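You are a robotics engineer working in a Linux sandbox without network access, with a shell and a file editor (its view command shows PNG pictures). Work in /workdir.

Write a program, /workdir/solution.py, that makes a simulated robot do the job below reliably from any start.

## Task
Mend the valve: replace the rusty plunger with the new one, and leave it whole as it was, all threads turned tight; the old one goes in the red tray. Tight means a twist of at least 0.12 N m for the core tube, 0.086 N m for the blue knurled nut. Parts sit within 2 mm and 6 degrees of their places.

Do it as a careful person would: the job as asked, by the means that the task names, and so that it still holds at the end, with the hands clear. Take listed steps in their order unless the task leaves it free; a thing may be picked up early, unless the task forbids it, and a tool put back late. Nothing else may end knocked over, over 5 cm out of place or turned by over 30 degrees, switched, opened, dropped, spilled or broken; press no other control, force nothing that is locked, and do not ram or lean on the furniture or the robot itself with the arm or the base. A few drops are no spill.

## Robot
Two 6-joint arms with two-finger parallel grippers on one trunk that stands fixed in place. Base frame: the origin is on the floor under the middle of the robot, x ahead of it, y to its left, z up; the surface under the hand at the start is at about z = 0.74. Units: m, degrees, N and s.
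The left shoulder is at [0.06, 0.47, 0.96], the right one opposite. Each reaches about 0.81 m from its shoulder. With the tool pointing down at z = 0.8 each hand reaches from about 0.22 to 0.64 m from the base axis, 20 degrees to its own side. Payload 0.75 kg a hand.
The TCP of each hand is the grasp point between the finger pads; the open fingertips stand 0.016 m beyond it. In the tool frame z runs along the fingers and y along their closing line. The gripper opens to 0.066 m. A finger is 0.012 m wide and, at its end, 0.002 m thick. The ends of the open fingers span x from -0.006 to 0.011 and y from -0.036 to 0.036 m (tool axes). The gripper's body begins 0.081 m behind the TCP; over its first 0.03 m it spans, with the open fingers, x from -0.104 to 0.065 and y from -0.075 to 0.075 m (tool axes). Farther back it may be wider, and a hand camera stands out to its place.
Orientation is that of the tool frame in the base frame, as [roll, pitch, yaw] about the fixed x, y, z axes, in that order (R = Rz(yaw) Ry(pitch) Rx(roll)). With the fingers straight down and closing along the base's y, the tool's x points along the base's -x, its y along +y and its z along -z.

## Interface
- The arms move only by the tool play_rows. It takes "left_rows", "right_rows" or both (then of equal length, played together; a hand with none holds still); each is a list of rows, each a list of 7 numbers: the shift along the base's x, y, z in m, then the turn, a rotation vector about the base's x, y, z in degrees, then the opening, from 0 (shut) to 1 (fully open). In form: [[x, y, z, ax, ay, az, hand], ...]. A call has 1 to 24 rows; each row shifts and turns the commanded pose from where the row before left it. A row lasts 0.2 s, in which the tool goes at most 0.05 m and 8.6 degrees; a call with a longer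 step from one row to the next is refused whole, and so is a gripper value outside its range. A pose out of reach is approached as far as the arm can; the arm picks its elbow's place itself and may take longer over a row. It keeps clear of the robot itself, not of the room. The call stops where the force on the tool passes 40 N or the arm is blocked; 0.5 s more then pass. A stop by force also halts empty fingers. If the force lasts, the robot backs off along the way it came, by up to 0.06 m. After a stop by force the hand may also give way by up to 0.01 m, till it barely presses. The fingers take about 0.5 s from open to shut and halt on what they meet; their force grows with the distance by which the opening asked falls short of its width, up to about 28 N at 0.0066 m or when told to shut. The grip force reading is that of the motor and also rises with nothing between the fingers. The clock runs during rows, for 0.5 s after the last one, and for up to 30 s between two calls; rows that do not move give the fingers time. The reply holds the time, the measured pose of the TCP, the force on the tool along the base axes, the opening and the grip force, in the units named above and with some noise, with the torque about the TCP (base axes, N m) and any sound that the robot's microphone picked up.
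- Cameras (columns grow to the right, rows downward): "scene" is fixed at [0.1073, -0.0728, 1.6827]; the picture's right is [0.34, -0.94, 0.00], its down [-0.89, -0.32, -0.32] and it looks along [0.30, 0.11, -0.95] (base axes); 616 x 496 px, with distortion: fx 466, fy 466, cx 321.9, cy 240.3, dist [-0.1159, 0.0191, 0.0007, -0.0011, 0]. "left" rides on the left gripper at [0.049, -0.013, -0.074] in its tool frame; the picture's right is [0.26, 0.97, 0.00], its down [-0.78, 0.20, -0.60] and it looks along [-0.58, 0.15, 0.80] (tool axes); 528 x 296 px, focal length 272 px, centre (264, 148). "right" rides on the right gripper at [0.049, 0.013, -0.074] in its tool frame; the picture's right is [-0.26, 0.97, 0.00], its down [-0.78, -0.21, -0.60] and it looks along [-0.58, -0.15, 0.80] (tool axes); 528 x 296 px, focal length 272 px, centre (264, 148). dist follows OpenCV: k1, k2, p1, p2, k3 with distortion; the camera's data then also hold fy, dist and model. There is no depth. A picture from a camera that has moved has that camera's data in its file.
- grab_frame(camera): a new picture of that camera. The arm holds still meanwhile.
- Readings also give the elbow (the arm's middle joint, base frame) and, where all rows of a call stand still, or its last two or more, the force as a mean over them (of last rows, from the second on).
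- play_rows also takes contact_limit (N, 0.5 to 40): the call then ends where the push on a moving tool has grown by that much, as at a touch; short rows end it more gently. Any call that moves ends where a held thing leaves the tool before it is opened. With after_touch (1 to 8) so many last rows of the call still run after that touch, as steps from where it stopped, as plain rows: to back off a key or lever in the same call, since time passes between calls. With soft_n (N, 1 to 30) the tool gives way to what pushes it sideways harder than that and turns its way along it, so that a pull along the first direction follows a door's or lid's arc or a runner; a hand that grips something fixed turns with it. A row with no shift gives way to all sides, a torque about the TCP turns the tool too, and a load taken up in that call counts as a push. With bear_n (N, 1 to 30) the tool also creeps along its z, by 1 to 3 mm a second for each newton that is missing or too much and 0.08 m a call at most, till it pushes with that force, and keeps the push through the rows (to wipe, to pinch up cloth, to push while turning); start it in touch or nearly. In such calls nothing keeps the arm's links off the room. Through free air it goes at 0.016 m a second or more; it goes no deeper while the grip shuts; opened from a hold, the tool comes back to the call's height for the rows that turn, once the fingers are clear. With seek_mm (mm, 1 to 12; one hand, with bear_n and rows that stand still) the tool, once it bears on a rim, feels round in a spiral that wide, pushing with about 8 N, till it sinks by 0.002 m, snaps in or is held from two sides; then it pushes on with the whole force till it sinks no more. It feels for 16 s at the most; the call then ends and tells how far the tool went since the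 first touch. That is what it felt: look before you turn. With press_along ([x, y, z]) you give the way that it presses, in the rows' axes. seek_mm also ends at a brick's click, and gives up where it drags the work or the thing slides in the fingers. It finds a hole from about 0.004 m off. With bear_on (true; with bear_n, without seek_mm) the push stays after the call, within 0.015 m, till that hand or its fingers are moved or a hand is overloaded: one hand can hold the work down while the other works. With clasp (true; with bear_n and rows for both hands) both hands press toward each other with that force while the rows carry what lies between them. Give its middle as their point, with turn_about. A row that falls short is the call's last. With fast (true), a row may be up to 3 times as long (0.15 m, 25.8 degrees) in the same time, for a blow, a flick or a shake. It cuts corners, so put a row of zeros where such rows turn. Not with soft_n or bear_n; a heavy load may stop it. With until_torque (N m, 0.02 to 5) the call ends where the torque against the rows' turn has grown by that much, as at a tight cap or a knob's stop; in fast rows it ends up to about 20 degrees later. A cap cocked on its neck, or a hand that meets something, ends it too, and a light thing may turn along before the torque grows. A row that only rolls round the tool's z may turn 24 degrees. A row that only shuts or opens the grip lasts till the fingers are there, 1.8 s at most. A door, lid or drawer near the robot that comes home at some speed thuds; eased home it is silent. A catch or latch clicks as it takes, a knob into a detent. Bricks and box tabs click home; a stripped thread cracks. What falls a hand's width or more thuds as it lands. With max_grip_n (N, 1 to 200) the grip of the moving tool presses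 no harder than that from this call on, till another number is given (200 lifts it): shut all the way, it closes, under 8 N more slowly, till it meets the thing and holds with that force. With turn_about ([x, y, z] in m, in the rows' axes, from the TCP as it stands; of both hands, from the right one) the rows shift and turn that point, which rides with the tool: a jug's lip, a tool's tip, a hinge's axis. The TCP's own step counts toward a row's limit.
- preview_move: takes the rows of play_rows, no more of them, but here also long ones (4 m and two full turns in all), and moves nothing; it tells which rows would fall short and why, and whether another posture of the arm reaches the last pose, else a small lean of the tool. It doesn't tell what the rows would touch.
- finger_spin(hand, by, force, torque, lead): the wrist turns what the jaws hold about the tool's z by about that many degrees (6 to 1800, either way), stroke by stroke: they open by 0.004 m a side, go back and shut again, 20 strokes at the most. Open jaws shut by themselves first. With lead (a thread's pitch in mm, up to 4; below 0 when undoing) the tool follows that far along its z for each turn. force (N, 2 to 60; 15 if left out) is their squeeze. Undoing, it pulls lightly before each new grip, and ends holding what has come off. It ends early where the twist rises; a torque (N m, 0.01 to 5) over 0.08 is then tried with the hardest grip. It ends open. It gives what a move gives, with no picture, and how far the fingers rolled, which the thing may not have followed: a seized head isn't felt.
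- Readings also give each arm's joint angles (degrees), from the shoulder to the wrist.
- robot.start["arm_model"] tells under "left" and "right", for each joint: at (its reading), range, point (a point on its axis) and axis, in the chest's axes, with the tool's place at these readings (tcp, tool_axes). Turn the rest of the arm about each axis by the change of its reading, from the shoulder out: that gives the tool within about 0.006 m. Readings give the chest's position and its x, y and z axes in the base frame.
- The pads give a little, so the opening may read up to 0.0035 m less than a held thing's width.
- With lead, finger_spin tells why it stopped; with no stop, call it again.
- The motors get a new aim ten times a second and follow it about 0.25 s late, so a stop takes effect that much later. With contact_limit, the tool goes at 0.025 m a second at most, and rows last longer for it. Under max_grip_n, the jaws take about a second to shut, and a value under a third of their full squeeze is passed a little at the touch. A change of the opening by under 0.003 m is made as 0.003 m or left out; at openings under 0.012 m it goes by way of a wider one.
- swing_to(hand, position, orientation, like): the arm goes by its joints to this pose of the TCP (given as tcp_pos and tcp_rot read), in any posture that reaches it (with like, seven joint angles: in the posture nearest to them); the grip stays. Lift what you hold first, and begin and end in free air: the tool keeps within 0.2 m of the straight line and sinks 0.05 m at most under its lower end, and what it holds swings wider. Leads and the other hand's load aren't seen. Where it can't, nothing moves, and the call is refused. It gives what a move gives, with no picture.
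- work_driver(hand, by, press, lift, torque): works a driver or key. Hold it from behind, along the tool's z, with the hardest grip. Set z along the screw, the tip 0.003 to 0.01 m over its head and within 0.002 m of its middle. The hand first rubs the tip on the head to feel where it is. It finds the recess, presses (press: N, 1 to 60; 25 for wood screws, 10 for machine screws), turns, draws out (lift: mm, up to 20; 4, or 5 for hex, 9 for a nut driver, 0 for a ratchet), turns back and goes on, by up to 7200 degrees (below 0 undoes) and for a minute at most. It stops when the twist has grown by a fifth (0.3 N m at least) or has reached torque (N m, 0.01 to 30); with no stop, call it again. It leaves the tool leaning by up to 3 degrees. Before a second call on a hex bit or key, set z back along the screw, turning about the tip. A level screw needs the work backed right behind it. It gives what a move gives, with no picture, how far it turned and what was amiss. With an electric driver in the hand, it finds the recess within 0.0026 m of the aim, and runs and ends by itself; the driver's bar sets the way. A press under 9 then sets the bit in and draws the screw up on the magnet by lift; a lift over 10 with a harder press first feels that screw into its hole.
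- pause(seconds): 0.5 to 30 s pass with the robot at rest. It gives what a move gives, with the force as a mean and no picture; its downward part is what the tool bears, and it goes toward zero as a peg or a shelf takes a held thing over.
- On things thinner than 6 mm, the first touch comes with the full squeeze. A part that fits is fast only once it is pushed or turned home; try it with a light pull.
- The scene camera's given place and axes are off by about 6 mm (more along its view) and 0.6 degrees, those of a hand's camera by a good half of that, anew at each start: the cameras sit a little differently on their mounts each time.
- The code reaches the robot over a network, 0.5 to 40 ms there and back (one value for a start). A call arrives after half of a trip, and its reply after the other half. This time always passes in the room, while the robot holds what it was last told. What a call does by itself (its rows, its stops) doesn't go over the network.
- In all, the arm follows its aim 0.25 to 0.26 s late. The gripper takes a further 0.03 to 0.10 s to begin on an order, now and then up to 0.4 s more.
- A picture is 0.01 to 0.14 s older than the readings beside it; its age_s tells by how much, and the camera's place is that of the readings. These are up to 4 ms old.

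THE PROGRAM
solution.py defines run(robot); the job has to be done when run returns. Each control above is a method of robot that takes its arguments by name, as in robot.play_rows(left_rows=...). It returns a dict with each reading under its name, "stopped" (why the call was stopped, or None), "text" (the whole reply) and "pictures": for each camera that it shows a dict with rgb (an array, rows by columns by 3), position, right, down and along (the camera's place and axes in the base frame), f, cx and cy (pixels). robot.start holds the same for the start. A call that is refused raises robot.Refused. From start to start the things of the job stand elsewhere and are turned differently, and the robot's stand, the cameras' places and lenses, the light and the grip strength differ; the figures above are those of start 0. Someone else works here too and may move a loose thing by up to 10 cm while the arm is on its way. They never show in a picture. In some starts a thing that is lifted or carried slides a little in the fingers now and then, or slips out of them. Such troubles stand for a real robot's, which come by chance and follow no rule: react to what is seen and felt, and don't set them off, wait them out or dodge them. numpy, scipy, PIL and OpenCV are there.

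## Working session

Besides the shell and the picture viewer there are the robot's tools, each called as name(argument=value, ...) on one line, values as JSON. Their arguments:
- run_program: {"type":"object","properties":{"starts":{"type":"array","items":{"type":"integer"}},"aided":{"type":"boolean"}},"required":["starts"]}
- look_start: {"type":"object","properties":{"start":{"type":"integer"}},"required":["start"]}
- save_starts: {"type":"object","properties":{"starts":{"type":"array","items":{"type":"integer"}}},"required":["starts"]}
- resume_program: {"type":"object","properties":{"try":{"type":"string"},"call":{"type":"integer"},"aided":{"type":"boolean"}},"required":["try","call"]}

Start 0 reads:
t: 0.0
left_tcp_pos: [0.3952, 0.2779, 1.0563]
left_tcp_rot: [179.5, -1.1, 179.9]
left_contact_force: [-0.2, 0.0, 0.3]
left_torque: [0.01, -0.03, -0.01]
left_opening: 0.066
left_grip_force: 0.0
left_joint angles: [29.8, 6.0, 0.0, 83.3, 0.1, 92.0, 29.6]
left_elbow: [0.1389, 0.425, 1.252]
right_tcp_pos: [0.3411, -0.0879, 1.0388]
right_tcp_rot: [-179.0, -0.8, -179.7]
right_contact_force: [-0.4, 1.1, 1.0]
right_torque: [-0.01, -0.01, 0.01]
right_opening: 0.066
right_grip_force: 0.0
right_joint angles: [53.6, 25.0, 0.0, 59.0, 0.1, 97.4, 53.2]
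right_elbow: [0.1672, -0.3249, 1.2069]
chest position: [0.0, -0.0001, 0.9599]
chest axes: [[1.0, -0.0004, 0.0], [0.0004, 1.0, 0.0], [0.0, 0.0, 1.0]]
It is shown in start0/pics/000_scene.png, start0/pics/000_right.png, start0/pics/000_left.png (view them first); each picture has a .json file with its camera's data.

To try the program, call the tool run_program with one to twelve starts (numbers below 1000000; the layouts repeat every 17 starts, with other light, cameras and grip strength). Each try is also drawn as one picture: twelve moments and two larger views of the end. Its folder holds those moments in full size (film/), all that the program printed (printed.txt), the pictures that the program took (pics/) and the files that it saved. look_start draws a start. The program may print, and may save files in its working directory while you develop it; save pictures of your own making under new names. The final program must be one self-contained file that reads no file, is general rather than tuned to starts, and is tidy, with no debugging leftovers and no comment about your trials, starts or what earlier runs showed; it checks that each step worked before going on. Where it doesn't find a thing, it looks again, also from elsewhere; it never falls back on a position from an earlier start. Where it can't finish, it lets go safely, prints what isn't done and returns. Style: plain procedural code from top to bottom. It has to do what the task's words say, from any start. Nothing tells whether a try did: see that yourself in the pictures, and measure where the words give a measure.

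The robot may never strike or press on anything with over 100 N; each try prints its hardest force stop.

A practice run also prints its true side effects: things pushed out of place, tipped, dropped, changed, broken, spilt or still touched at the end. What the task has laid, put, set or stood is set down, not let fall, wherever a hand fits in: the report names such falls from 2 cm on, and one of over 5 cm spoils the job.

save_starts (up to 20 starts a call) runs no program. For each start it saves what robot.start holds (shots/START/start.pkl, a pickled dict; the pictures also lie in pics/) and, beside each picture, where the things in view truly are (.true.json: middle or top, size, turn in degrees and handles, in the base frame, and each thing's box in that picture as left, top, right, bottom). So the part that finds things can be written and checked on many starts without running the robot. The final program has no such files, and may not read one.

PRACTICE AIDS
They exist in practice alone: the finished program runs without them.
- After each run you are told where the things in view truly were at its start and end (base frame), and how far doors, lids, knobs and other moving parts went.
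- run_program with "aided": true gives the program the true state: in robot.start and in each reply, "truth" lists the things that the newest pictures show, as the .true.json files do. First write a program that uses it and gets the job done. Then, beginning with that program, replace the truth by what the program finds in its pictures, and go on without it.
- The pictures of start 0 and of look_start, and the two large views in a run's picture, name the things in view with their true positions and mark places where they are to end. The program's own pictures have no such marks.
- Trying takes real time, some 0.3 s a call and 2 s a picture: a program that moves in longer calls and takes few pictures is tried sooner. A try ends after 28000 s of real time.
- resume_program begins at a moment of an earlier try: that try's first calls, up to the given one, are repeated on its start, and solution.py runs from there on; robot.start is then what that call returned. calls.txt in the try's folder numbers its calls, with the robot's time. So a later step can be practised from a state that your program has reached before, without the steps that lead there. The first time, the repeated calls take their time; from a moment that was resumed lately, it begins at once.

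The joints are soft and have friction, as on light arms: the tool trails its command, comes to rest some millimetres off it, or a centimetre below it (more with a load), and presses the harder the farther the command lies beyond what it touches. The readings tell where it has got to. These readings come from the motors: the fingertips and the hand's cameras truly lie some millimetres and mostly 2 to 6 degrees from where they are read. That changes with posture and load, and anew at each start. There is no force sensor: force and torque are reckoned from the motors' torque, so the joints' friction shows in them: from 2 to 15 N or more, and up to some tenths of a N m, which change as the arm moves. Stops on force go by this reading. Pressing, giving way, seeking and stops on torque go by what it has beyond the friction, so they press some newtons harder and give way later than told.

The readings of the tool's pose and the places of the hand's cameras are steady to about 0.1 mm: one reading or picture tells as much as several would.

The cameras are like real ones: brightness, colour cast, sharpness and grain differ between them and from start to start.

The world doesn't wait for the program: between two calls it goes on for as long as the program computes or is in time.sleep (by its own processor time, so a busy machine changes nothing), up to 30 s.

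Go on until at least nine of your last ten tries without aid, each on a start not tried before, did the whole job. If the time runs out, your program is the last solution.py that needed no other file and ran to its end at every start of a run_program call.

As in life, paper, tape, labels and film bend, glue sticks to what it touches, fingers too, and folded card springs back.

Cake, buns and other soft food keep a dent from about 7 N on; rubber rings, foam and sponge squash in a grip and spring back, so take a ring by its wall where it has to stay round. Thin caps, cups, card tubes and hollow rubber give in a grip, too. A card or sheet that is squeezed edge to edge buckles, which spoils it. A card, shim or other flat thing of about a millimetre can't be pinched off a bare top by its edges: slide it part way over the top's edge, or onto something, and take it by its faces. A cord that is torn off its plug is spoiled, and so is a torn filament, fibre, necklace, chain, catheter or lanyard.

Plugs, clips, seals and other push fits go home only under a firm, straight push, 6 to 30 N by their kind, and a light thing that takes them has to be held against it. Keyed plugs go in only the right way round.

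```bash
cd /workdir; ls -laR . | head -50; cat start0/pics/*.json; nproc; free -g; python3 -c "import cv2, numpy, scipy; print(cv2.__version__, numpy.__version__, scipy.__version__)"
```

```text
.:
total 16
drwxr-xr-x  4 agent agent 4096 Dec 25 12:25 .
drwxr-xr-x 22 root  root  4096 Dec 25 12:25 ..
drwxr-xr-x  2 agent agent 4096 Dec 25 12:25 pics
drwxr-xr-x  3 agent agent 4096 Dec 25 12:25 start0

./pics:
total 8
drwxr-xr-x 2 agent agent 4096 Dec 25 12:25 .
drwxr-xr-x 4 agent agent 4096 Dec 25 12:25 ..

./start0:
total 12
drwxr-xr-x 3 agent agent 4096 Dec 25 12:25 .
drwxr-xr-x 4 agent agent 4096 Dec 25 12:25 ..
drwxr-xr-x 2 agent agent 4096 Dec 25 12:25 pics

./start0/pics:
total 888
drwxr-xr-x 2 agent agent   4096 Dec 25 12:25 .
drwxr-xr-x 3 agent agent   4096 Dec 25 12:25 ..
-rw-r--r-- 1 agent agent    197 Jan  1  1970 000_left.json
-rw-r--r-- 1 agent agent 192094 Jan  1  1970 000_left.png
-rw-r--r-- 1 agent agent    200 Jan  1  1970 000_right.json
-rw-r--r-- 1 agent agent 253229 Jan  1  1970 000_right.png
-rw-r--r-- 1 agent agent    278 Jan  1  1970 000_scene.json
-rw-r--r-- 1 agent agent 441780 Jan  1  1970 000_scene.png
{"position": [0.3482, 0.2647, 1.1303], "right": [-0.2535, 0.9672, 0.014], "down": [0.7873, 0.1979, 0.5839], "along": [0.5619, 0.1591, -0.8118], "f": 271.7, "cx": 264.0, "cy": 148.0, "age_s": 0.041}{"position": [0.2925, -0.0742, 1.1125], "right": [0.2501, 0.968, -0.0201], "down": [0.7854, -0.1907, 0.5888], "along": [0.5661, -0.1631, -0.8081], "f": 271.7, "cx": 264.0, "cy": 148.0, "age_s": 0.028}{"position": [0.1073, -0.0728, 1.6827], "right": [0.3364, -0.9417, 0.0], "down": [-0.8936, -0.3192, -0.3157], "along": [0.2973, 0.1062, -0.9489], "f": 466.0, "cx": 321.9, "cy": 240.3, "fy": 466.0, "dist": [-0.1159, 0.0191, 0.0007, -0.0011, 0], "model": "radial",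 "age_s": 0.024}2
               total        used        free      shared  buff/cache   available
Mem:               3           0           3           0           0           3
Swap:              0           0           0
4.12.0 2.3.5 1.16.1
```

View /workdir/start0/pics/000_scene.png

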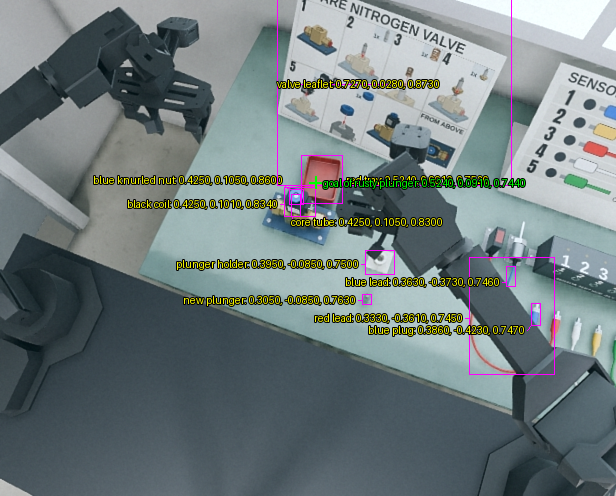

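View /workdir/start0/pics/000_right.png

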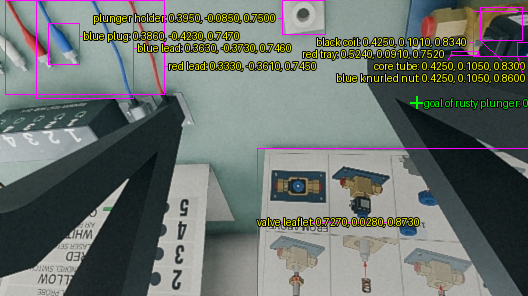

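View /workdir/start0/pics/000_left.png

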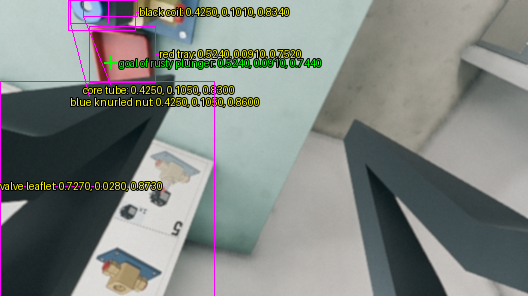

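save_starts(starts=[0,1,2,3,4,5,6,7,8,9,10,11,12,13,14,15,16])

```text
shots/0: start.pkl, pics/000_scene.true.json, pics/000_right.true.json, pics/000_left.true.json
shots/1: start.pkl, pics/000_scene.true.json, pics/000_right.true.json, pics/000_left.true.json
shots/2: start.pkl, pics/000_scene.true.json, pics/000_right.true.json, pics/000_left.true.json
shots/3: start.pkl, pics/000_scene.true.json, pics/000_right.true.json, pics/000_left.true.json
shots/4: start.pkl, pics/000_scene.true.json, pics/000_right.true.json, pics/000_left.true.json
shots/5: start.pkl, pics/000_scene.true.json, pics/000_right.true.json, pics/000_left.true.json
shots/6: start.pkl, pics/000_scene.true.json, pics/000_right.true.json, pics/000_left.true.json
shots/7: start.pkl, pics/000_scene.true.json, pics/000_right.true.json, pics/000_left.true.json
shots/8: start.pkl, pics/000_scene.true.json, pics/000_right.true.json, pics/000_left.true.json
shots/9: start.pkl, pics/000_scene.true.json, pics/000_right.true.json, pics/000_left.true.json
shots/10: start.pkl, pics/000_scene.true.json, pics/000_right.true.json, pics/000_left.true.json
shots/11: start.pkl, pics/000_scene.true.json, pics/000_right.true.json, pics/000_left.true.json
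shots/12: start.pkl, pics/000_scene.true.json, pics/000_right.true.json, pics/000_left.true.json
shots/13: start.pkl, pics/000_scene.true.json, pics/000_right.true.json, pics/000_left.true.json
shots/14: start.pkl, pics/000_scene.true.json, pics/000_right.true.json, pics/000_left.true.json
shots/15: start.pkl, pics/000_scene.true.json, pics/000_right.true.json, pics/000_left.true.json
shots/16: start.pkl, pics/000_scene.true.json, pics/000_right.true.json, pics/000_left.true.json
```

```bash
cd /workdir; ls -R shots/0; cat shots/0/pics/000_scene.true.json; python3 -c "
import pickle
d=pickle.load(open('shots/0/start.pkl','rb'))
for k,v in d.items():
    if k!='pictures': print(k, ':', v)
for k,v in d['pictures'].items():
    print(k, {a:(b if a!='rgb' else b.shape) for a,b in v.items()})
"
```

```text
shots/0:
pics
start.pkl

shots/0/pics:
000_left.json
000_left.png
000_left.true.json
000_right.json
000_right.png
000_right.true.json
000_scene.json
000_scene.png
000_scene.true.json
{"time_s": 0.0, "things": [{"name": "new plunger", "centre": [0.305, -0.085, 0.763], "size": [0.014, 0.014, 0.046], "yaw": 8.0, "tilt": 0, "foot_top_z": [0.74, 0.786], "box": [362, 294, 371, 304]}, {"name": "black coil", "centre": [0.425, 0.101, 0.834], "size": [0.047, 0.038, 0.039], "yaw": -90.0, "tilt": 0, "foot_top_z": [0.814, 0.853], "box": [284, 187, 315, 216]}, {"name": "core tube", "centre": [0.425, 0.105, 0.83], "size": [0.036, 0.042, 0.067], "yaw": -90.0, "tilt": 0, "foot_top_z": [0.796, 0.863], "box": [291, 194, 300, 216]}, {"name": "blue knurled nut", "centre": [0.425, 0.105, 0.86], "size": [0.028, 0.028, 0.013], "yaw": -90.0, "tilt": 0, "foot_top_z": [0.853, 0.866], "box": [289, 189, 303, 204]}, {"name": "reject tray", "top": [0.524, 0.091, 0.744], "size": [0.094, 0.07], "yaw": 9.0},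 {"name": "plunger holder", "centre": [0.395, -0.085, 0.75], "size": [0.048, 0.048, 0.02], "yaw": -90.0, "tilt": 0, "foot_top_z": [0.74, 0.76], "box": [365, 250, 394, 274]}, {"name": "red tray", "centre": [0.524, 0.091, 0.752], "size": [0.1, 0.076, 0.024], "yaw": 9.0, "tilt": 0, "foot_top_z": [0.74, 0.764], "box": [301, 155, 342, 203]}, {"name": "red lead", "centre": [0.333, -0.361, 0.745], "corners": [[0.36, -0.469, 0.747], [0.474, -0.301, 0.762], [0.329, -0.302, 0.742], [0.263, -0.401, 0.742]], "top_z": 0.763, "box": [469, 257, 554, 374]}, {"name": "blue lead", "centre": [0.363, -0.373, 0.746], "corners": [[0.309, -0.414, 0.742], [0.474, -0.353, 0.762], [0.474, -0.353, 0.762], [0.311, -0.362, 0.742]], "top_z": 0.763, "box": [506, 266, 515, 286]}, {"name": "blue plug", "centre": [0.386, -0.423, 0.747], "size": [0.015, 0.015, 0.057], "yaw": -90.0, "tilt": 90, "foot_top_z": [0.74, 0.755], "box": [531, 303, 540, 325]}, {"name": "valve leaflet", "centre": [0.727, 0.028, 0.873], "size": [0.42, 0.193, 0.265], "yaw": -96.0, "tilt": 0, "foot_top_z": [0.74, 1.005], "box": [277, -19, 511, 185]}]}stopped : None
text : t: 0.0
left_tcp_pos: [0.3952, 0.2779, 1.0563]
left_tcp_rot: [179.5, -1.1, 179.9]
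left_contact_force: [-0.2, 0.0, 0.3]
left_torque: [0.01, -0.03, -0.01]
left_opening: 0.066
left_grip_force: 0.0
left_joint angles: [29.8, 6.0, 0.0, 83.3, 0.1, 92.0, 29.6]
left_elbow: [0.1389, 0.425, 1.252]
right_tcp_pos: [0.3411, -0.0879, 1.0388]
right_tcp_rot: [-179.0, -0.8, -179.7]
right_contact_force: [-0.4, 1.1, 1.0]
right_torque: [-0.01, -0.01, 0.01]
right_opening: 0.066
right_grip_force: 0.0
right_joint angles: [53.6, 25.0, 0.0, 59.0, 0.1, 97.4, 53.2]
right_elbow: [0.1672, -0.3249, 1.2069]
chest position: [0.0, -0.0001, 0.9599]
chest axes: [[1.0, -0.0004, 0.0], [0.0004, 1.0, 0.0], [0.0, 0.0, 1.0]]
t : 0.0
left_tcp_pos : [0.3952, 0.2779, 1.0563]
left_tcp_rot : [179.5, -1.1, 179.9]
left_contact_force : [-0.2, 0.0, 0.3]
left_torque : [0.01, -0.03, -0.01]
left_opening : 0.066
left_grip_force : 0.0
left_joint angles : [29.8, 6.0, 0.0, 83.3, 0.1, 92.0, 29.6]
left_elbow : [0.1389, 0.425, 1.252]
right_tcp_pos : [0.3411, -0.0879, 1.0388]
right_tcp_rot : [-179.0, -0.8, -179.7]
right_contact_force : [-0.4, 1.1, 1.0]
right_torque : [-0.01, -0.01, 0.01]
right_opening : 0.066
right_grip_force : 0.0
right_joint angles : [53.6, 25.0, 0.0, 59.0, 0.1, 97.4, 53.2]
right_elbow : [0.1672, -0.3249, 1.2069]
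chest position : [0.0, -0.0001, 0.9599]
chest axes : [[1.0, -0.0004, 0.0], [0.0004, 1.0, 0.0], [0.0, 0.0, 1.0]]
arm_model : {'left': {'at': [29.76, 5.98, 0.0, 83.3, 0.1, 91.95, 29.6], 'range': [[-175.0, 175.0], [-104.0, 70.0], [0.0, 0.0], [2.0, 178.0], [-175.0, 175.0], [-105.0, 126.0], [-175.0, 175.0]], 'point': [[0.06, 0.47, -0.048], [0.06, 0.47, 0.0], [0.06, 0.47, 0.0], [0.1385, 0.4251, 0.2922], [0.3121, 0.3258, 0.2947], [0.3989, 0.2762, 0.296], [0.3969, 0.2772, 0.1912]], 'axis': [[0.0, 0.0, -1.0], [0.4963, 0.8681, 0.0], [0.0, 0.0, 0.0], [0.4963, 0.8681, 0.0], [-0.8681, 0.4963, -0.0126], [0.4964, 0.8681, -0.0017], [0.0194, -0.0092, 0.9998]], 'slides': [False, False, False, False, False, False, False], 'tcp': [0.3951, 0.278, 0.0963], 'tool_axes': [[-0.9998, 0.0019, 0.0187], [0.0021, 1.0, 0.0091], [-0.0186, 0.0092, -0.9998]]}, 'right': {'at': [53.63, 24.97, 0.0, 58.96, 0.11, 97.37, 53.23], 'range': [[-175.0, 175.0], [-104.0, 70.0], [0.0, 0.0], [2.0, 178.0], [-175.0, 175.0], [-105.0, 126.0], [-175.0, 175.0]], 'point': [[0.06, -0.47, -0.0481], [0.06, -0.47, 0.0], [0.06, -0.47, 0.0], [0.1671, -0.3246, 0.2468], [0.285, -0.1644, 0.268], [0.344, -0.0843, 0.2785], [0.3424, -0.0861, 0.1738]], 'axis': [[0.0, 0.0, 1.0], [-0.8052, 0.593, 0.0], [0.0, 0.0, 0.0], [-0.8052, 0.593, 0.0], [0.5896, 0.8007, 0.1057], [-0.8054, 0.5928, 0.002], [-0.0151, -0.0172, -0.9997]], 'slides': [False, False, False, False, False, False, False], 'tcp': [0.341, -0.0878, 0.0788], 'tool_axes': [[-0.9999, -0.0063, 0.0144], [-0.0066, 0.9998, -0.0171], [-0.0143, -0.0172, -0.9998]]}}
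scene {'position': array([ 0.1073, -0.0728,  1.6827]), 'right': array([ 0.3364, -0.9417,  0.    ]), 'down': array([-0.8936, -0.3192, -0.3157]), 'along': array([ 0.2973,  0.1062, -0.9489]), 'f': 466.0, 'cx': 321.9, 'cy': 240.3, 'fy': 466.0, 'dist': array([-0.1159,  0.0191,  0.0007, -0.0011,  0.    ]), 'model': 'radial', 'age_s': 0.024, 'rgb': (496, 616, 3)}
right {'position': array([ 0.2925, -0.0742,  1.1125]), 'right': array([ 0.2501,  0.968 , -0.0201]), 'down': array([ 0.7854, -0.1907,  0.5888]), 'along': array([ 0.5661, -0.1631, -0.8081]), 'f': 271.7, 'cx': 264.0, 'cy': 148.0, 'age_s': 0.028, 'rgb': (296, 528, 3)}
left {'position': array([0.3482, 0.2647, 1.1303]), 'right': array([-0.2535,  0.9672,  0.014 ]), 'down': array([0.7873, 0.1979, 0.5839]), 'along': array([ 0.5619,  0.1591, -0.8118]), 'f': 271.7, 'cx': 264.0, 'cy': 148.0, 'age_s': 0.041, 'rgb': (296, 528, 3)}
```

```bash
cd /workdir; mkdir -p v; python3 -c "
from PIL import Image
im=Image.open('shots/0/pics/000_scene.png'); im.resize((1232,992),Image.LANCZOS).save('v/a.png')
W=Image.new('RGB',(616*3,496*2))
for i in range(6): W.paste(Image.open(f'shots/{i+1}/pics/000_scene.png'),((i%3)*616,(i//3)*496))
W.save('v/b.png')
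"
python3 - <<'E'
import json
for s in range(17):
    th={}
    for c in ['scene','left','right']:
        for t in json.load(open(f'/workdir/shots/{s}/pics/000_{c}.true.json'))['things']: th[t['name']]=t
    print(s, ' | '.join(f"{n}: {th[n].get('centre',th[n].get('top'))} {th[n].get('yaw')}" for n in ['core tube','black coil','new plunger','plunger holder','red tray','valve leaflet'] if n in th), [n for n in th if n not in ['core tube','black coil','new plunger','plunger holder','red tray','valve leaflet','reject tray','blue knurled nut']])
E
```

```text
0 core tube: [0.425, 0.105, 0.83] -90.0 | black coil: [0.425, 0.101, 0.834] -90.0 | new plunger: [0.305, -0.085, 0.763] 8.0 | plunger holder: [0.395, -0.085, 0.75] -90.0 | red tray: [0.524, 0.091, 0.752] 9.0 | valve leaflet: [0.727, 0.028, 0.873] -96.0 ['red lead', 'blue lead', 'blue plug']
1 core tube: [0.375, 0.155, 0.83] -90.0 | black coil: [0.375, 0.151, 0.834] -90.0 | new plunger: [0.475, 0.166, 0.763] -125.0 | plunger holder: [0.345, -0.035, 0.75] -90.0 | red tray: [0.449, 0.016, 0.752] -129.0 ['red lead', 'blue lead']
2 core tube: [0.375, 0.205, 0.83] -90.0 | black coil: [0.375, 0.201, 0.834] -90.0 | plunger holder: [0.345, 0.015, 0.75] -90.0 | red tray: [0.448, 0.064, 0.752] 149.0 | valve leaflet: [0.666, 0.244, 0.873] -81.0 ['red lead', 'blue lead', 'blue plug', 'red plug']
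3 core tube: [0.375, 0.205, 0.83] -90.0 | black coil: [0.375, 0.201, 0.834] -90.0 | new plunger: [0.307, 0.199, 0.763] 118.0 | plunger holder: [0.345, 0.015, 0.75] -90.0 | red tray: [0.446, 0.058, 0.752] 113.0 ['red lead', 'blue lead', 'blue plug']
4 core tube: [0.425, 0.205, 0.83] -90.0 | black coil: [0.425, 0.201, 0.834] -90.0 | new plunger: [0.396, 0.103, 0.763] -76.0 | plunger holder: [0.395, 0.015, 0.75] -90.0 | red tray: [0.515, 0.015, 0.752] -90.0 | valve leaflet: [0.686, 0.196, 0.873] -93.0 ['red lead', 'blue lead', 'blue plug', 'red plug']
5 core tube: [0.368, 0.163, 0.83] -45.0 | black coil: [0.37, 0.16, 0.834] -45.0 | new plunger: [0.349, 0.132, 0.771] 75.0 | plunger holder: [0.481, 0.007, 0.75] -45.0 | red tray: [0.53, 0.074, 0.752] 128.0 | valve leaflet: [0.558, 0.387, 0.873] -31.0 []
6 core tube: [0.425, 0.105, 0.83] -90.0 | black coil: [0.425, 0.101, 0.834] -90.0 | new plunger: [0.328, -0.07, 0.763] 57.0 | plunger holder: [0.395, -0.085, 0.75] -90.0 | red tray: [0.5, -0.051, 0.752] 78.0 ['red lead', 'blue lead', 'blue plug']
7 core tube: [0.375, 0.055, 0.83] -90.0 | black coil: [0.375, 0.051, 0.834] -90.0 | new plunger: [0.236, -0.053, 0.763] 177.0 | plunger holder: [0.345, -0.135, 0.75] -90.0 | red tray: [0.459, -0.047, 0.752] 59.0 | valve leaflet: [0.697, -0.052, 0.873] -92.0 ['red lead', 'blue lead']
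8 core tube: [0.375, 0.155, 0.83] -90.0 | black coil: [0.375, 0.151, 0.834] -90.0 | new plunger: [0.434, 0.077, 0.763] 122.0 | plunger holder: [0.345, -0.035, 0.75] -90.0 | red tray: [0.465, -0.035, 0.752] -90.0 | valve leaflet: [0.707, 0.204, 0.873] -89.0 ['red lead', 'blue lead']
9 core tube: [0.425, 0.005, 0.83] -90.0 | black coil: [0.425, 0.001, 0.834] -90.0 | new plunger: [0.358, 0.055, 0.763] -42.0 | plunger holder: [0.395, -0.185, 0.75] -90.0 | red tray: [0.508, -0.123, 0.752] 121.0 ['red lead', 'blue lead']
10 core tube: [0.425, 0.155, 0.83] -90.0 | black coil: [0.425, 0.151, 0.834] -90.0 | new plunger: [0.277, 0.113, 0.763] 133.0 | plunger holder: [0.395, -0.035, 0.75] -90.0 | red tray: [0.504, 0.019, 0.752] -129.0 ['red lead', 'blue lead']
11 core tube: [0.375, 0.055, 0.83] -90.0 | black coil: [0.375, 0.051, 0.834] -90.0 | new plunger: [0.456, 0.086, 0.763] -62.0 | plunger holder: [0.345, -0.135, 0.75] -90.0 | red tray: [0.449, -0.067, 0.752] 91.0 | valve leaflet: [0.678, -0.028, 0.873] -88.0 ['red lead', 'blue lead']
12 core tube: [0.425, 0.255, 0.83] -90.0 | black coil: [0.425, 0.251, 0.834] -90.0 | new plunger: [0.358, 0.293, 0.747] -89.0 | plunger holder: [0.395, 0.065, 0.75] -90.0 | red tray: [0.491, 0.087, 0.752] 96.0 | valve leaflet: [0.69, 0.208, 0.873] -102.0 ['red lead', 'blue lead', 'blue plug', 'red plug']
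13 core tube: [0.375, 0.155, 0.83] -90.0 | black coil: [0.375, 0.151, 0.834] -90.0 | new plunger: [0.365, 0.025, 0.763] 104.0 | plunger holder: [0.345, -0.035, 0.75] -90.0 | red tray: [0.471, 0.11, 0.752] 64.0 | valve leaflet: [0.705, 0.075, 0.873] -91.0 ['red lead', 'blue lead', 'blue plug']
14 core tube: [0.375, 0.155, 0.83] -90.0 | black coil: [0.375, 0.151, 0.834] -90.0 | new plunger: [0.465, 0.023, 0.763] -151.0 | plunger holder: [0.345, -0.035, 0.75] -90.0 | red tray: [0.381, -0.124, 0.752] -176.0 | valve leaflet: [0.611, 0.123, 0.873] -96.0 ['red lead', 'blue lead', 'blue plug', 'red plug']
15 core tube: [0.375, 0.155, 0.83] -90.0 | black coil: [0.375, 0.151, 0.834] -90.0 | plunger holder: [0.345, -0.035, 0.75] -90.0 | red tray: [0.465, -0.035, 0.752] -90.0 | valve leaflet: [0.675, 0.1, 0.873] -77.0 ['red lead', 'blue lead', 'blue plug', 'red plug']
16 core tube: [0.368, 0.163, 0.83] -45.0 | black coil: [0.37, 0.16, 0.834] -45.0 | new plunger: [0.397, 0.223, 0.747] -45.0 | plunger holder: [0.481, 0.007, 0.75] -45.0 | red tray: [0.51, 0.122, 0.752] -93.0 | valve leaflet: [0.591, 0.382, 0.873] -42.0 []
```

View /workdir/v/a.png

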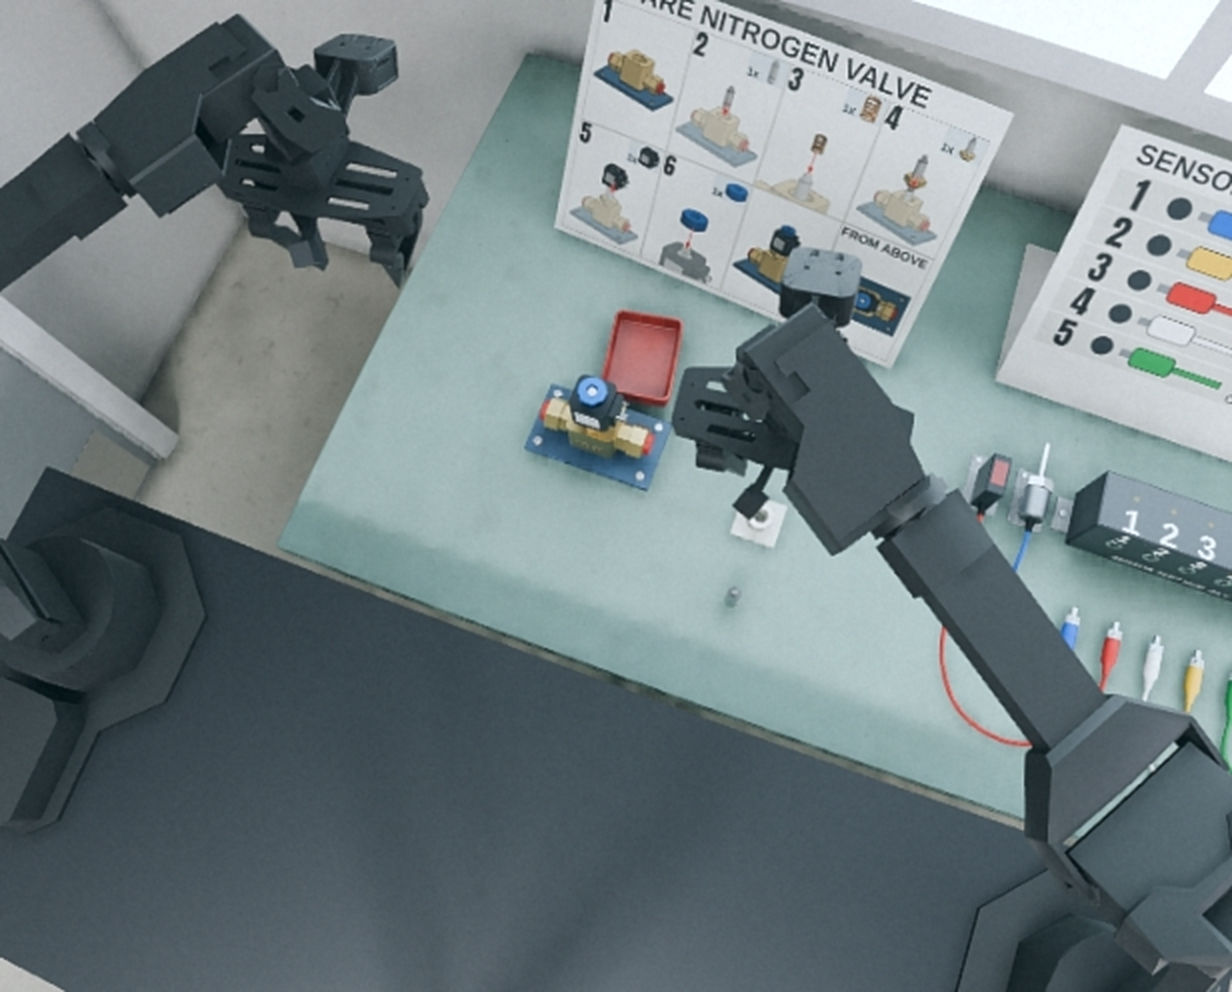

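View /workdir/v/b.png

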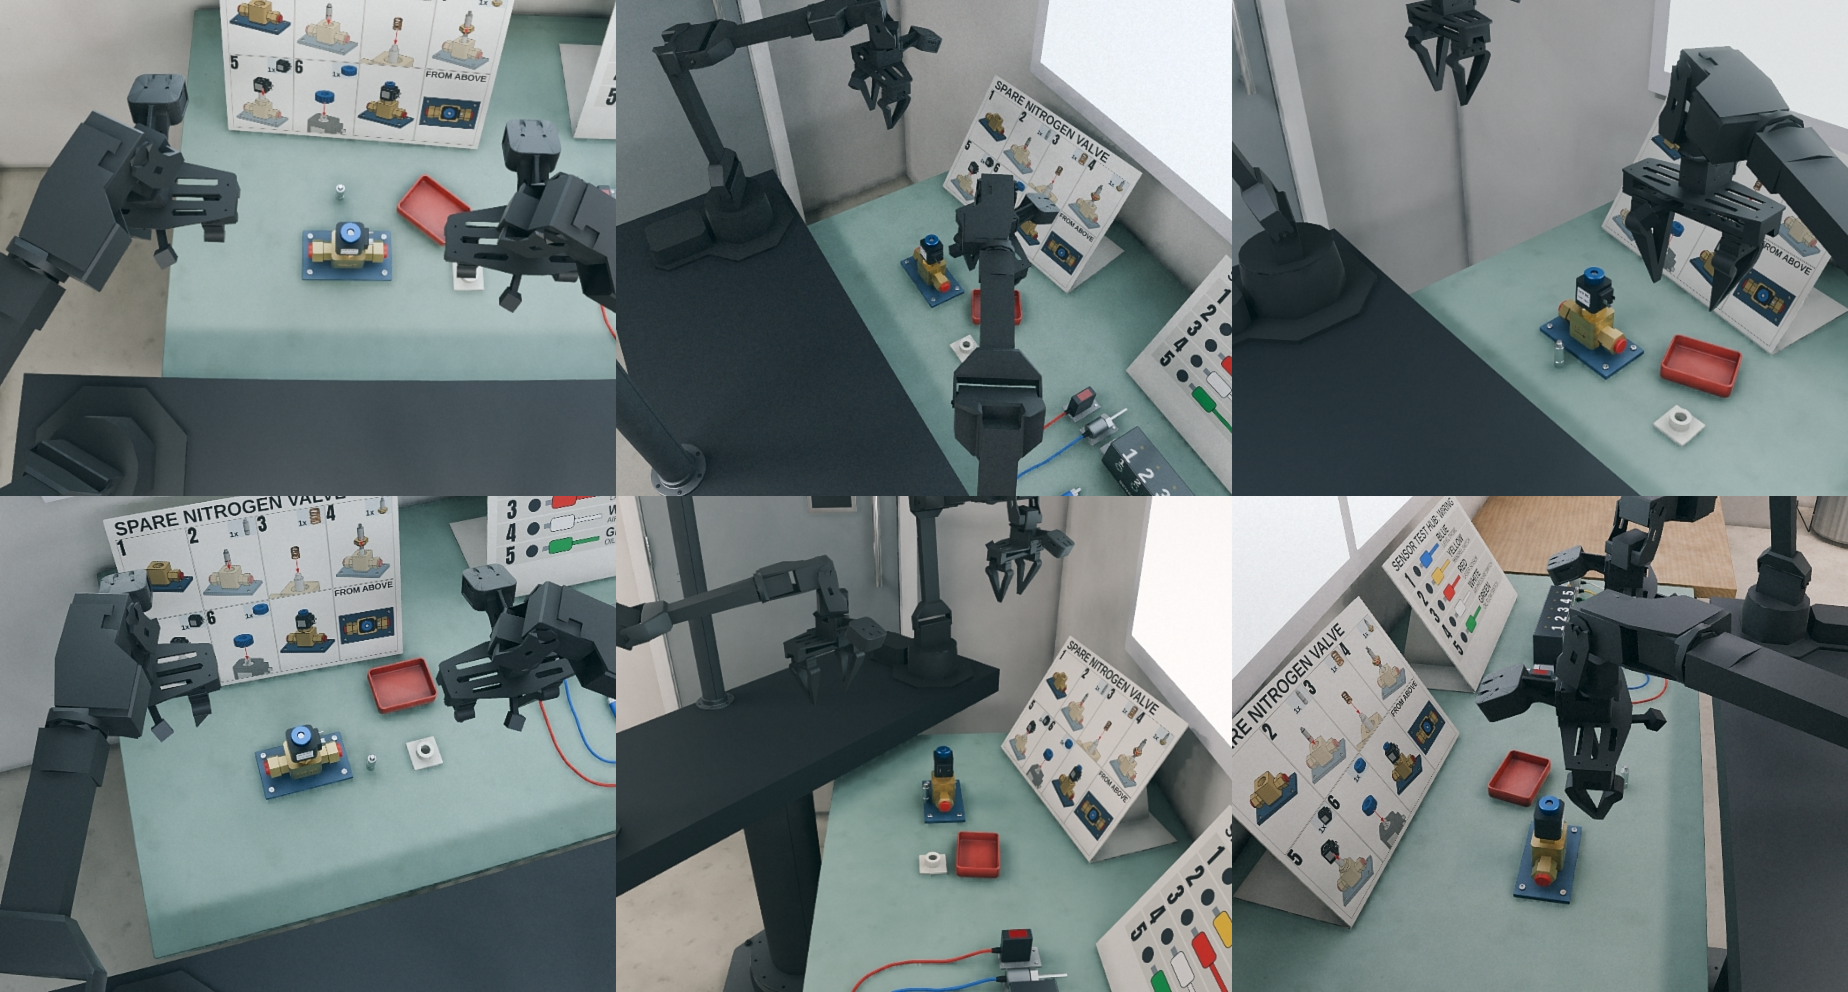

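```bash
cd /workdir; python3 -c "
from PIL import Image
W=Image.new('RGB',(616*3,496*2))
for i in range(6): W.paste(Image.open(f'shots/{i+7}/pics/000_scene.png'),((i%3)*616,(i//3)*496))
W.save('v/a.png')
W=Image.new('RGB',(616*2,496*2))
for i in range(4): W.paste(Image.open(f'shots/{i+13}/pics/000_scene.png'),((i%2)*616,(i//2)*496))
W.save('v/b.png')
"
python3 - <<'E'
import pickle
for s in range(17):
    d=pickle.load(open(f'/workdir/shots/{s}/start.pkl','rb'))
    p=d['pictures']
    print(s, d['left_tcp_pos'], d['right_tcp_pos'], d['chest position'], p['scene']['position'], p['scene']['f'], p['left']['f'], p['left']['rgb'].shape, p['scene']['rgb'].shape, d['arm_model']['left']['point'][1], d['left_opening'])
E
```

```text
0 [0.3952, 0.2779, 1.0563] [0.3411, -0.0879, 1.0388] [0.0, -0.0001, 0.9599] [ 0.1073 -0.0728  1.6827] 466.0 271.7 (296, 528, 3) (496, 616, 3) [0.06, 0.47, 0.0] 0.066
1 [0.3177, 0.3471, 1.0545] [0.287, -0.0069, 1.036] [-0.0, -0.0002, 0.96] [0.1273 0.1839 1.6498] 596.3 271.7 (296, 528, 3) (496, 616, 3) [0.06, 0.47, 0.0] 0.066
2 [0.3338, 0.309, 1.1312] [0.3504, -0.024, 1.008] [0.0002, -0.0002, 0.96] [-0.0405 -0.5167  1.7934] 618.4 271.7 (296, 528, 3) (496, 616, 3) [0.06, 0.47, 0.0] 0.0659
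3 [0.3065, 0.4182, 1.0896] [0.2871, 0.0042, 1.0079] [0.0001, -0.0001, 0.9599] [-0.1366 -0.2684  1.3521] 618.4 271.7 (296, 528, 3) (496, 616, 3) [0.06, 0.47, 0.0] 0.066
4 [0.4081, 0.3606, 1.0425] [0.3509, -0.0173, 1.008] [0.0001, 0.0, 0.9601] [0.0983 0.2565 1.6492] 618.4 271.7 (296, 528, 3) (496, 616, 3) [0.06, 0.47, 0.0] 0.0659
5 [0.3506, 0.3826, 1.1287] [0.2854, -0.036, 1.0422] [0.0001, 0.0001, 0.96] [ 1.028  -0.6001  1.4834] 618.4 271.7 (296, 528, 3) (496, 616, 3) [0.06, 0.47, 0.0] 0.0661
6 [0.3605, 0.2107, 1.0109] [0.3425, -0.0814, 1.0096] [-0.0, 0.0001, 0.9602] [0.3307 0.6644 1.4522] 613.7 271.7 (296, 528, 3) (496, 616, 3) [0.06, 0.47, 0.0] 0.0659
7 [0.3723, 0.1899, 1.0109] [0.3261, -0.1354, 1.0534] [0.0, 0.0, 0.9599] [-0.1899  0.4848  1.404 ] 618.4 271.7 (296, 528, 3) (496, 616, 3) [0.06, 0.47, 0.0] 0.0661
8 [0.359, 0.2604, 1.0449] [0.287, -0.0037, 1.0085] [-0.0001, -0.0001, 0.9601] [0.2253 0.7926 1.3648] 575.7 271.7 (296, 528, 3) (496, 616, 3) [0.06, 0.47, 0.0] 0.066
9 [0.3689, 0.1964, 1.0108] [0.3185, -0.1523, 1.0107] [0.0, -0.0, 0.9599] [0.1032 0.4346 1.5631] 618.4 271.7 (296, 528, 3) (496, 616, 3) [0.06, 0.47, 0.0] 0.066
10 [0.4106, 0.4038, 1.0412] [0.2862, -0.0277, 1.046] [-0.0001, 0.0001, 0.96] [ 0.2784 -0.4597  1.5279] 515.8 271.7 (296, 528, 3) (496, 616, 3) [0.06, 0.47, 0.0] 0.0659
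11 [0.2991, 0.1912, 1.1184] [0.343, -0.0787, 1.0092] [0.0001, 0.0, 0.96] [0.113  0.5907 1.3764] 618.4 271.7 (296, 528, 3) (496, 616, 3) [0.06, 0.47, 0.0] 0.0661
12 [0.3559, 0.387, 1.0618] [0.2862, 0.0187, 1.0082] [0.0001, -0.0, 0.9599] [0.2994 0.8681 1.328 ] 574.7 271.7 (296, 528, 3) (496, 616, 3) [0.06, 0.47, 0.0] 0.0661
13 [0.4055, 0.4257, 1.0873] [0.3493, -0.0402, 1.0305] [0.0002, 0.0002, 0.9602] [-0.0068  0.7755  1.3612] 618.4 271.7 (296, 528, 3) (496, 616, 3) [0.06, 0.47, 0.0] 0.066
14 [0.3453, 0.2357, 1.0443] [0.3475, -0.0529, 1.0086] [-0.0001, -0.0, 0.96] [-0.0725  0.8874  1.5872] 618.4 271.7 (296, 528, 3) (496, 616, 3) [0.06, 0.47, 0.0] 0.0659
15 [0.4037, 0.3362, 1.0667] [0.3456, -0.0665, 1.0092] [0.0002, 0.0002, 0.9599] [-0.0147 -0.6171  1.7894] 618.4 271.7 (296, 528, 3) (496, 616, 3) [0.06, 0.47, 0.0] 0.066
16 [0.3344, 0.2937, 1.1144] [0.287, 0.014, 1.0082] [0.0001, -0.0002, 0.9601] [-0.4648  0.4271  1.5928] 618.4 271.7 (296, 528, 3) (496, 616, 3) [0.06, 0.47, 0.0] 0.066
```

View /workdir/v/a.png

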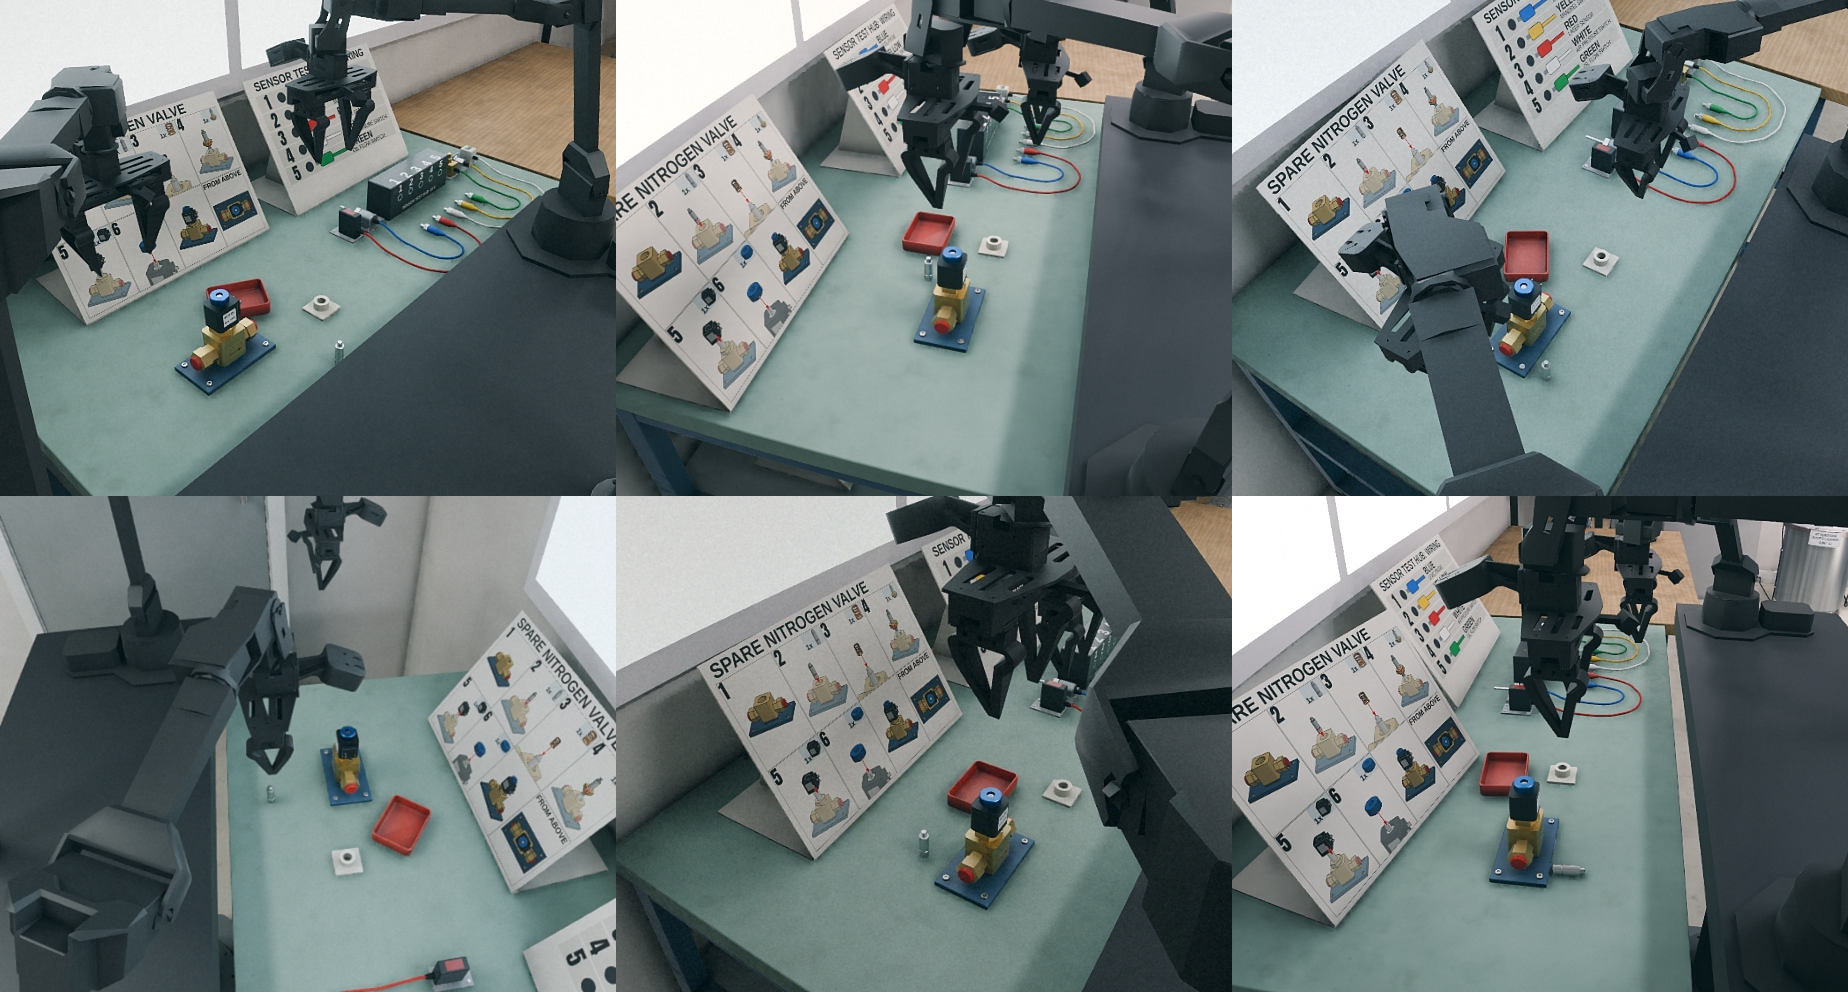

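View /workdir/v/b.png

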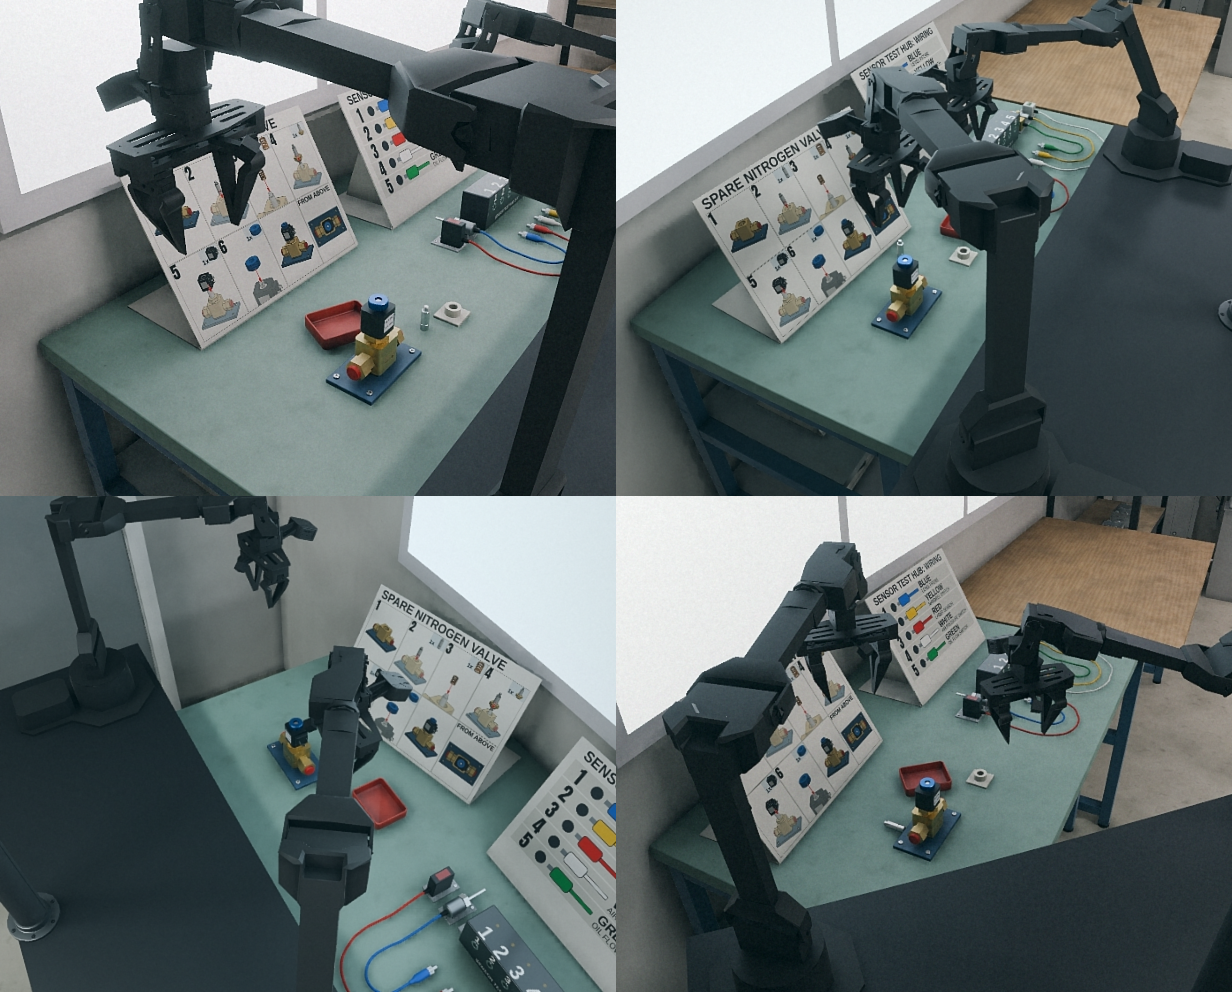

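```bash
cd /workdir; python3 - <<'E'
import json
for s in [5,12,16]:
    for t in json.load(open(f'/workdir/shots/{s}/pics/000_scene.true.json'))['things']:
        if t['name']=='new plunger': print(s,t)
E
cat > solution.py <<'E'
import numpy as np, pickle, os, time
from scipy.spatial.transform import Rotation as Ro
def run(robot):
    print(os.getcwd(), os.listdir('.'), [a for a in dir(robot) if not a.startswith('_')])
    st={'r':robot.start}
    print(robot.start.get('truth'))
    def pose(h):
        r=st['r']; return np.array(r[h+'_tcp_pos']), Ro.from_euler('xyz',r[h+'_tcp_rot'],degrees=True).as_matrix()
    def go(h,p,R,op=1.0,n_it=2):
        for it in range(n_it):
            p0,R0=pose(h)
            d=np.array(p)-p0; w=Ro.from_matrix(R@R0.T).as_rotvec(degrees=True)
            n=int(max(1,np.ceil(np.linalg.norm(d)/0.03),np.ceil(np.linalg.norm(w)/7)))
            rows=[list(d/n)+list(w/n)+[op]]*n
            t=time.time()
            st['r']=robot.play_rows(**{h+'_rows':rows})
            p1,R1=pose(h)
            print('go',it,n,np.round((p1-p)*1000,1),np.round(Ro.from_matrix(R1@R.T).as_rotvec(degrees=True),1),st['r']['stopped'],st['r'][h+'_contact_force'],list(st['r'].get('pictures',{})),round(time.time()-t,2))
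    D=np.diag([-1.,1,-1])
    def ori(yaw=0,pitch=0): return Ro.from_euler('yz',[pitch,yaw],degrees=True).as_matrix()@D
    T={t['name']:t for t in robot.start['truth']} if isinstance(robot.start['truth'],list) else None
    V=np.array([0.425,0.105,0.86])
    go('right',[0.33,-0.25,1.04],ori())
    print(st['r']['text']); print(st['r'].keys())
    go('left',V+[0,0,0.1],ori())
    r=robot.grab_frame(camera='left'); print(r['text'],r.keys())
    go('left',V+[0,0,0.04],ori())
    robot.grab_frame(camera='left')
    go('left',V+[0,0,0.04],ori(-90))
    robot.grab_frame(camera='left')
    go('left',V+[-0.05,0,0.0+0.04],ori(0,-10))
    go('left',V+[-0.06,0,-0.02],ori(0,-10))
    robot.grab_frame(camera='left')
    go('left',V+[-0.06,0,0.08],ori(0,0))
    go('left',[0.52,0.1,0.97],ori(0,-10))
    robot.grab_frame(camera='left')
    go('left',[0.52,-0.02,0.97],ori(0,-10))
    robot.grab_frame(camera='left')
    go('left',[0.4,0.3,1.0],ori(0,0))
    go('right',[0.305,-0.085,0.85],ori())
    robot.grab_frame(camera='right')
    go('right',[0.29,-0.085,0.79],ori())
    robot.grab_frame(camera='right')
    go('right',[0.29,-0.085,0.85],ori())
    go('right',[0.385,-0.085,0.80],ori())
    robot.grab_frame(camera='right')
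    go('right',[0.385,-0.085,0.95],ori())
E
```

```text
5 {'name': 'new plunger', 'centre': [0.349, 0.132, 0.771], 'size': [0.014, 0.014, 0.046], 'yaw': 75.0, 'tilt': 0, 'foot_top_z': [0.748, 0.794], 'box': [306, 286, 313, 308]}
12 {'name': 'new plunger', 'centre': [0.358, 0.293, 0.747], 'size': [0.014, 0.014, 0.046], 'yaw': -89.0, 'tilt': 90, 'foot_top_z': [0.739, 0.755], 'box': [320, 368, 353, 380]}
16 {'name': 'new plunger', 'centre': [0.397, 0.223, 0.747], 'size': [0.014, 0.014, 0.046], 'yaw': -45.0, 'tilt': 90, 'foot_top_z': [0.739, 0.755], 'box': [268, 324, 290, 337]}
```

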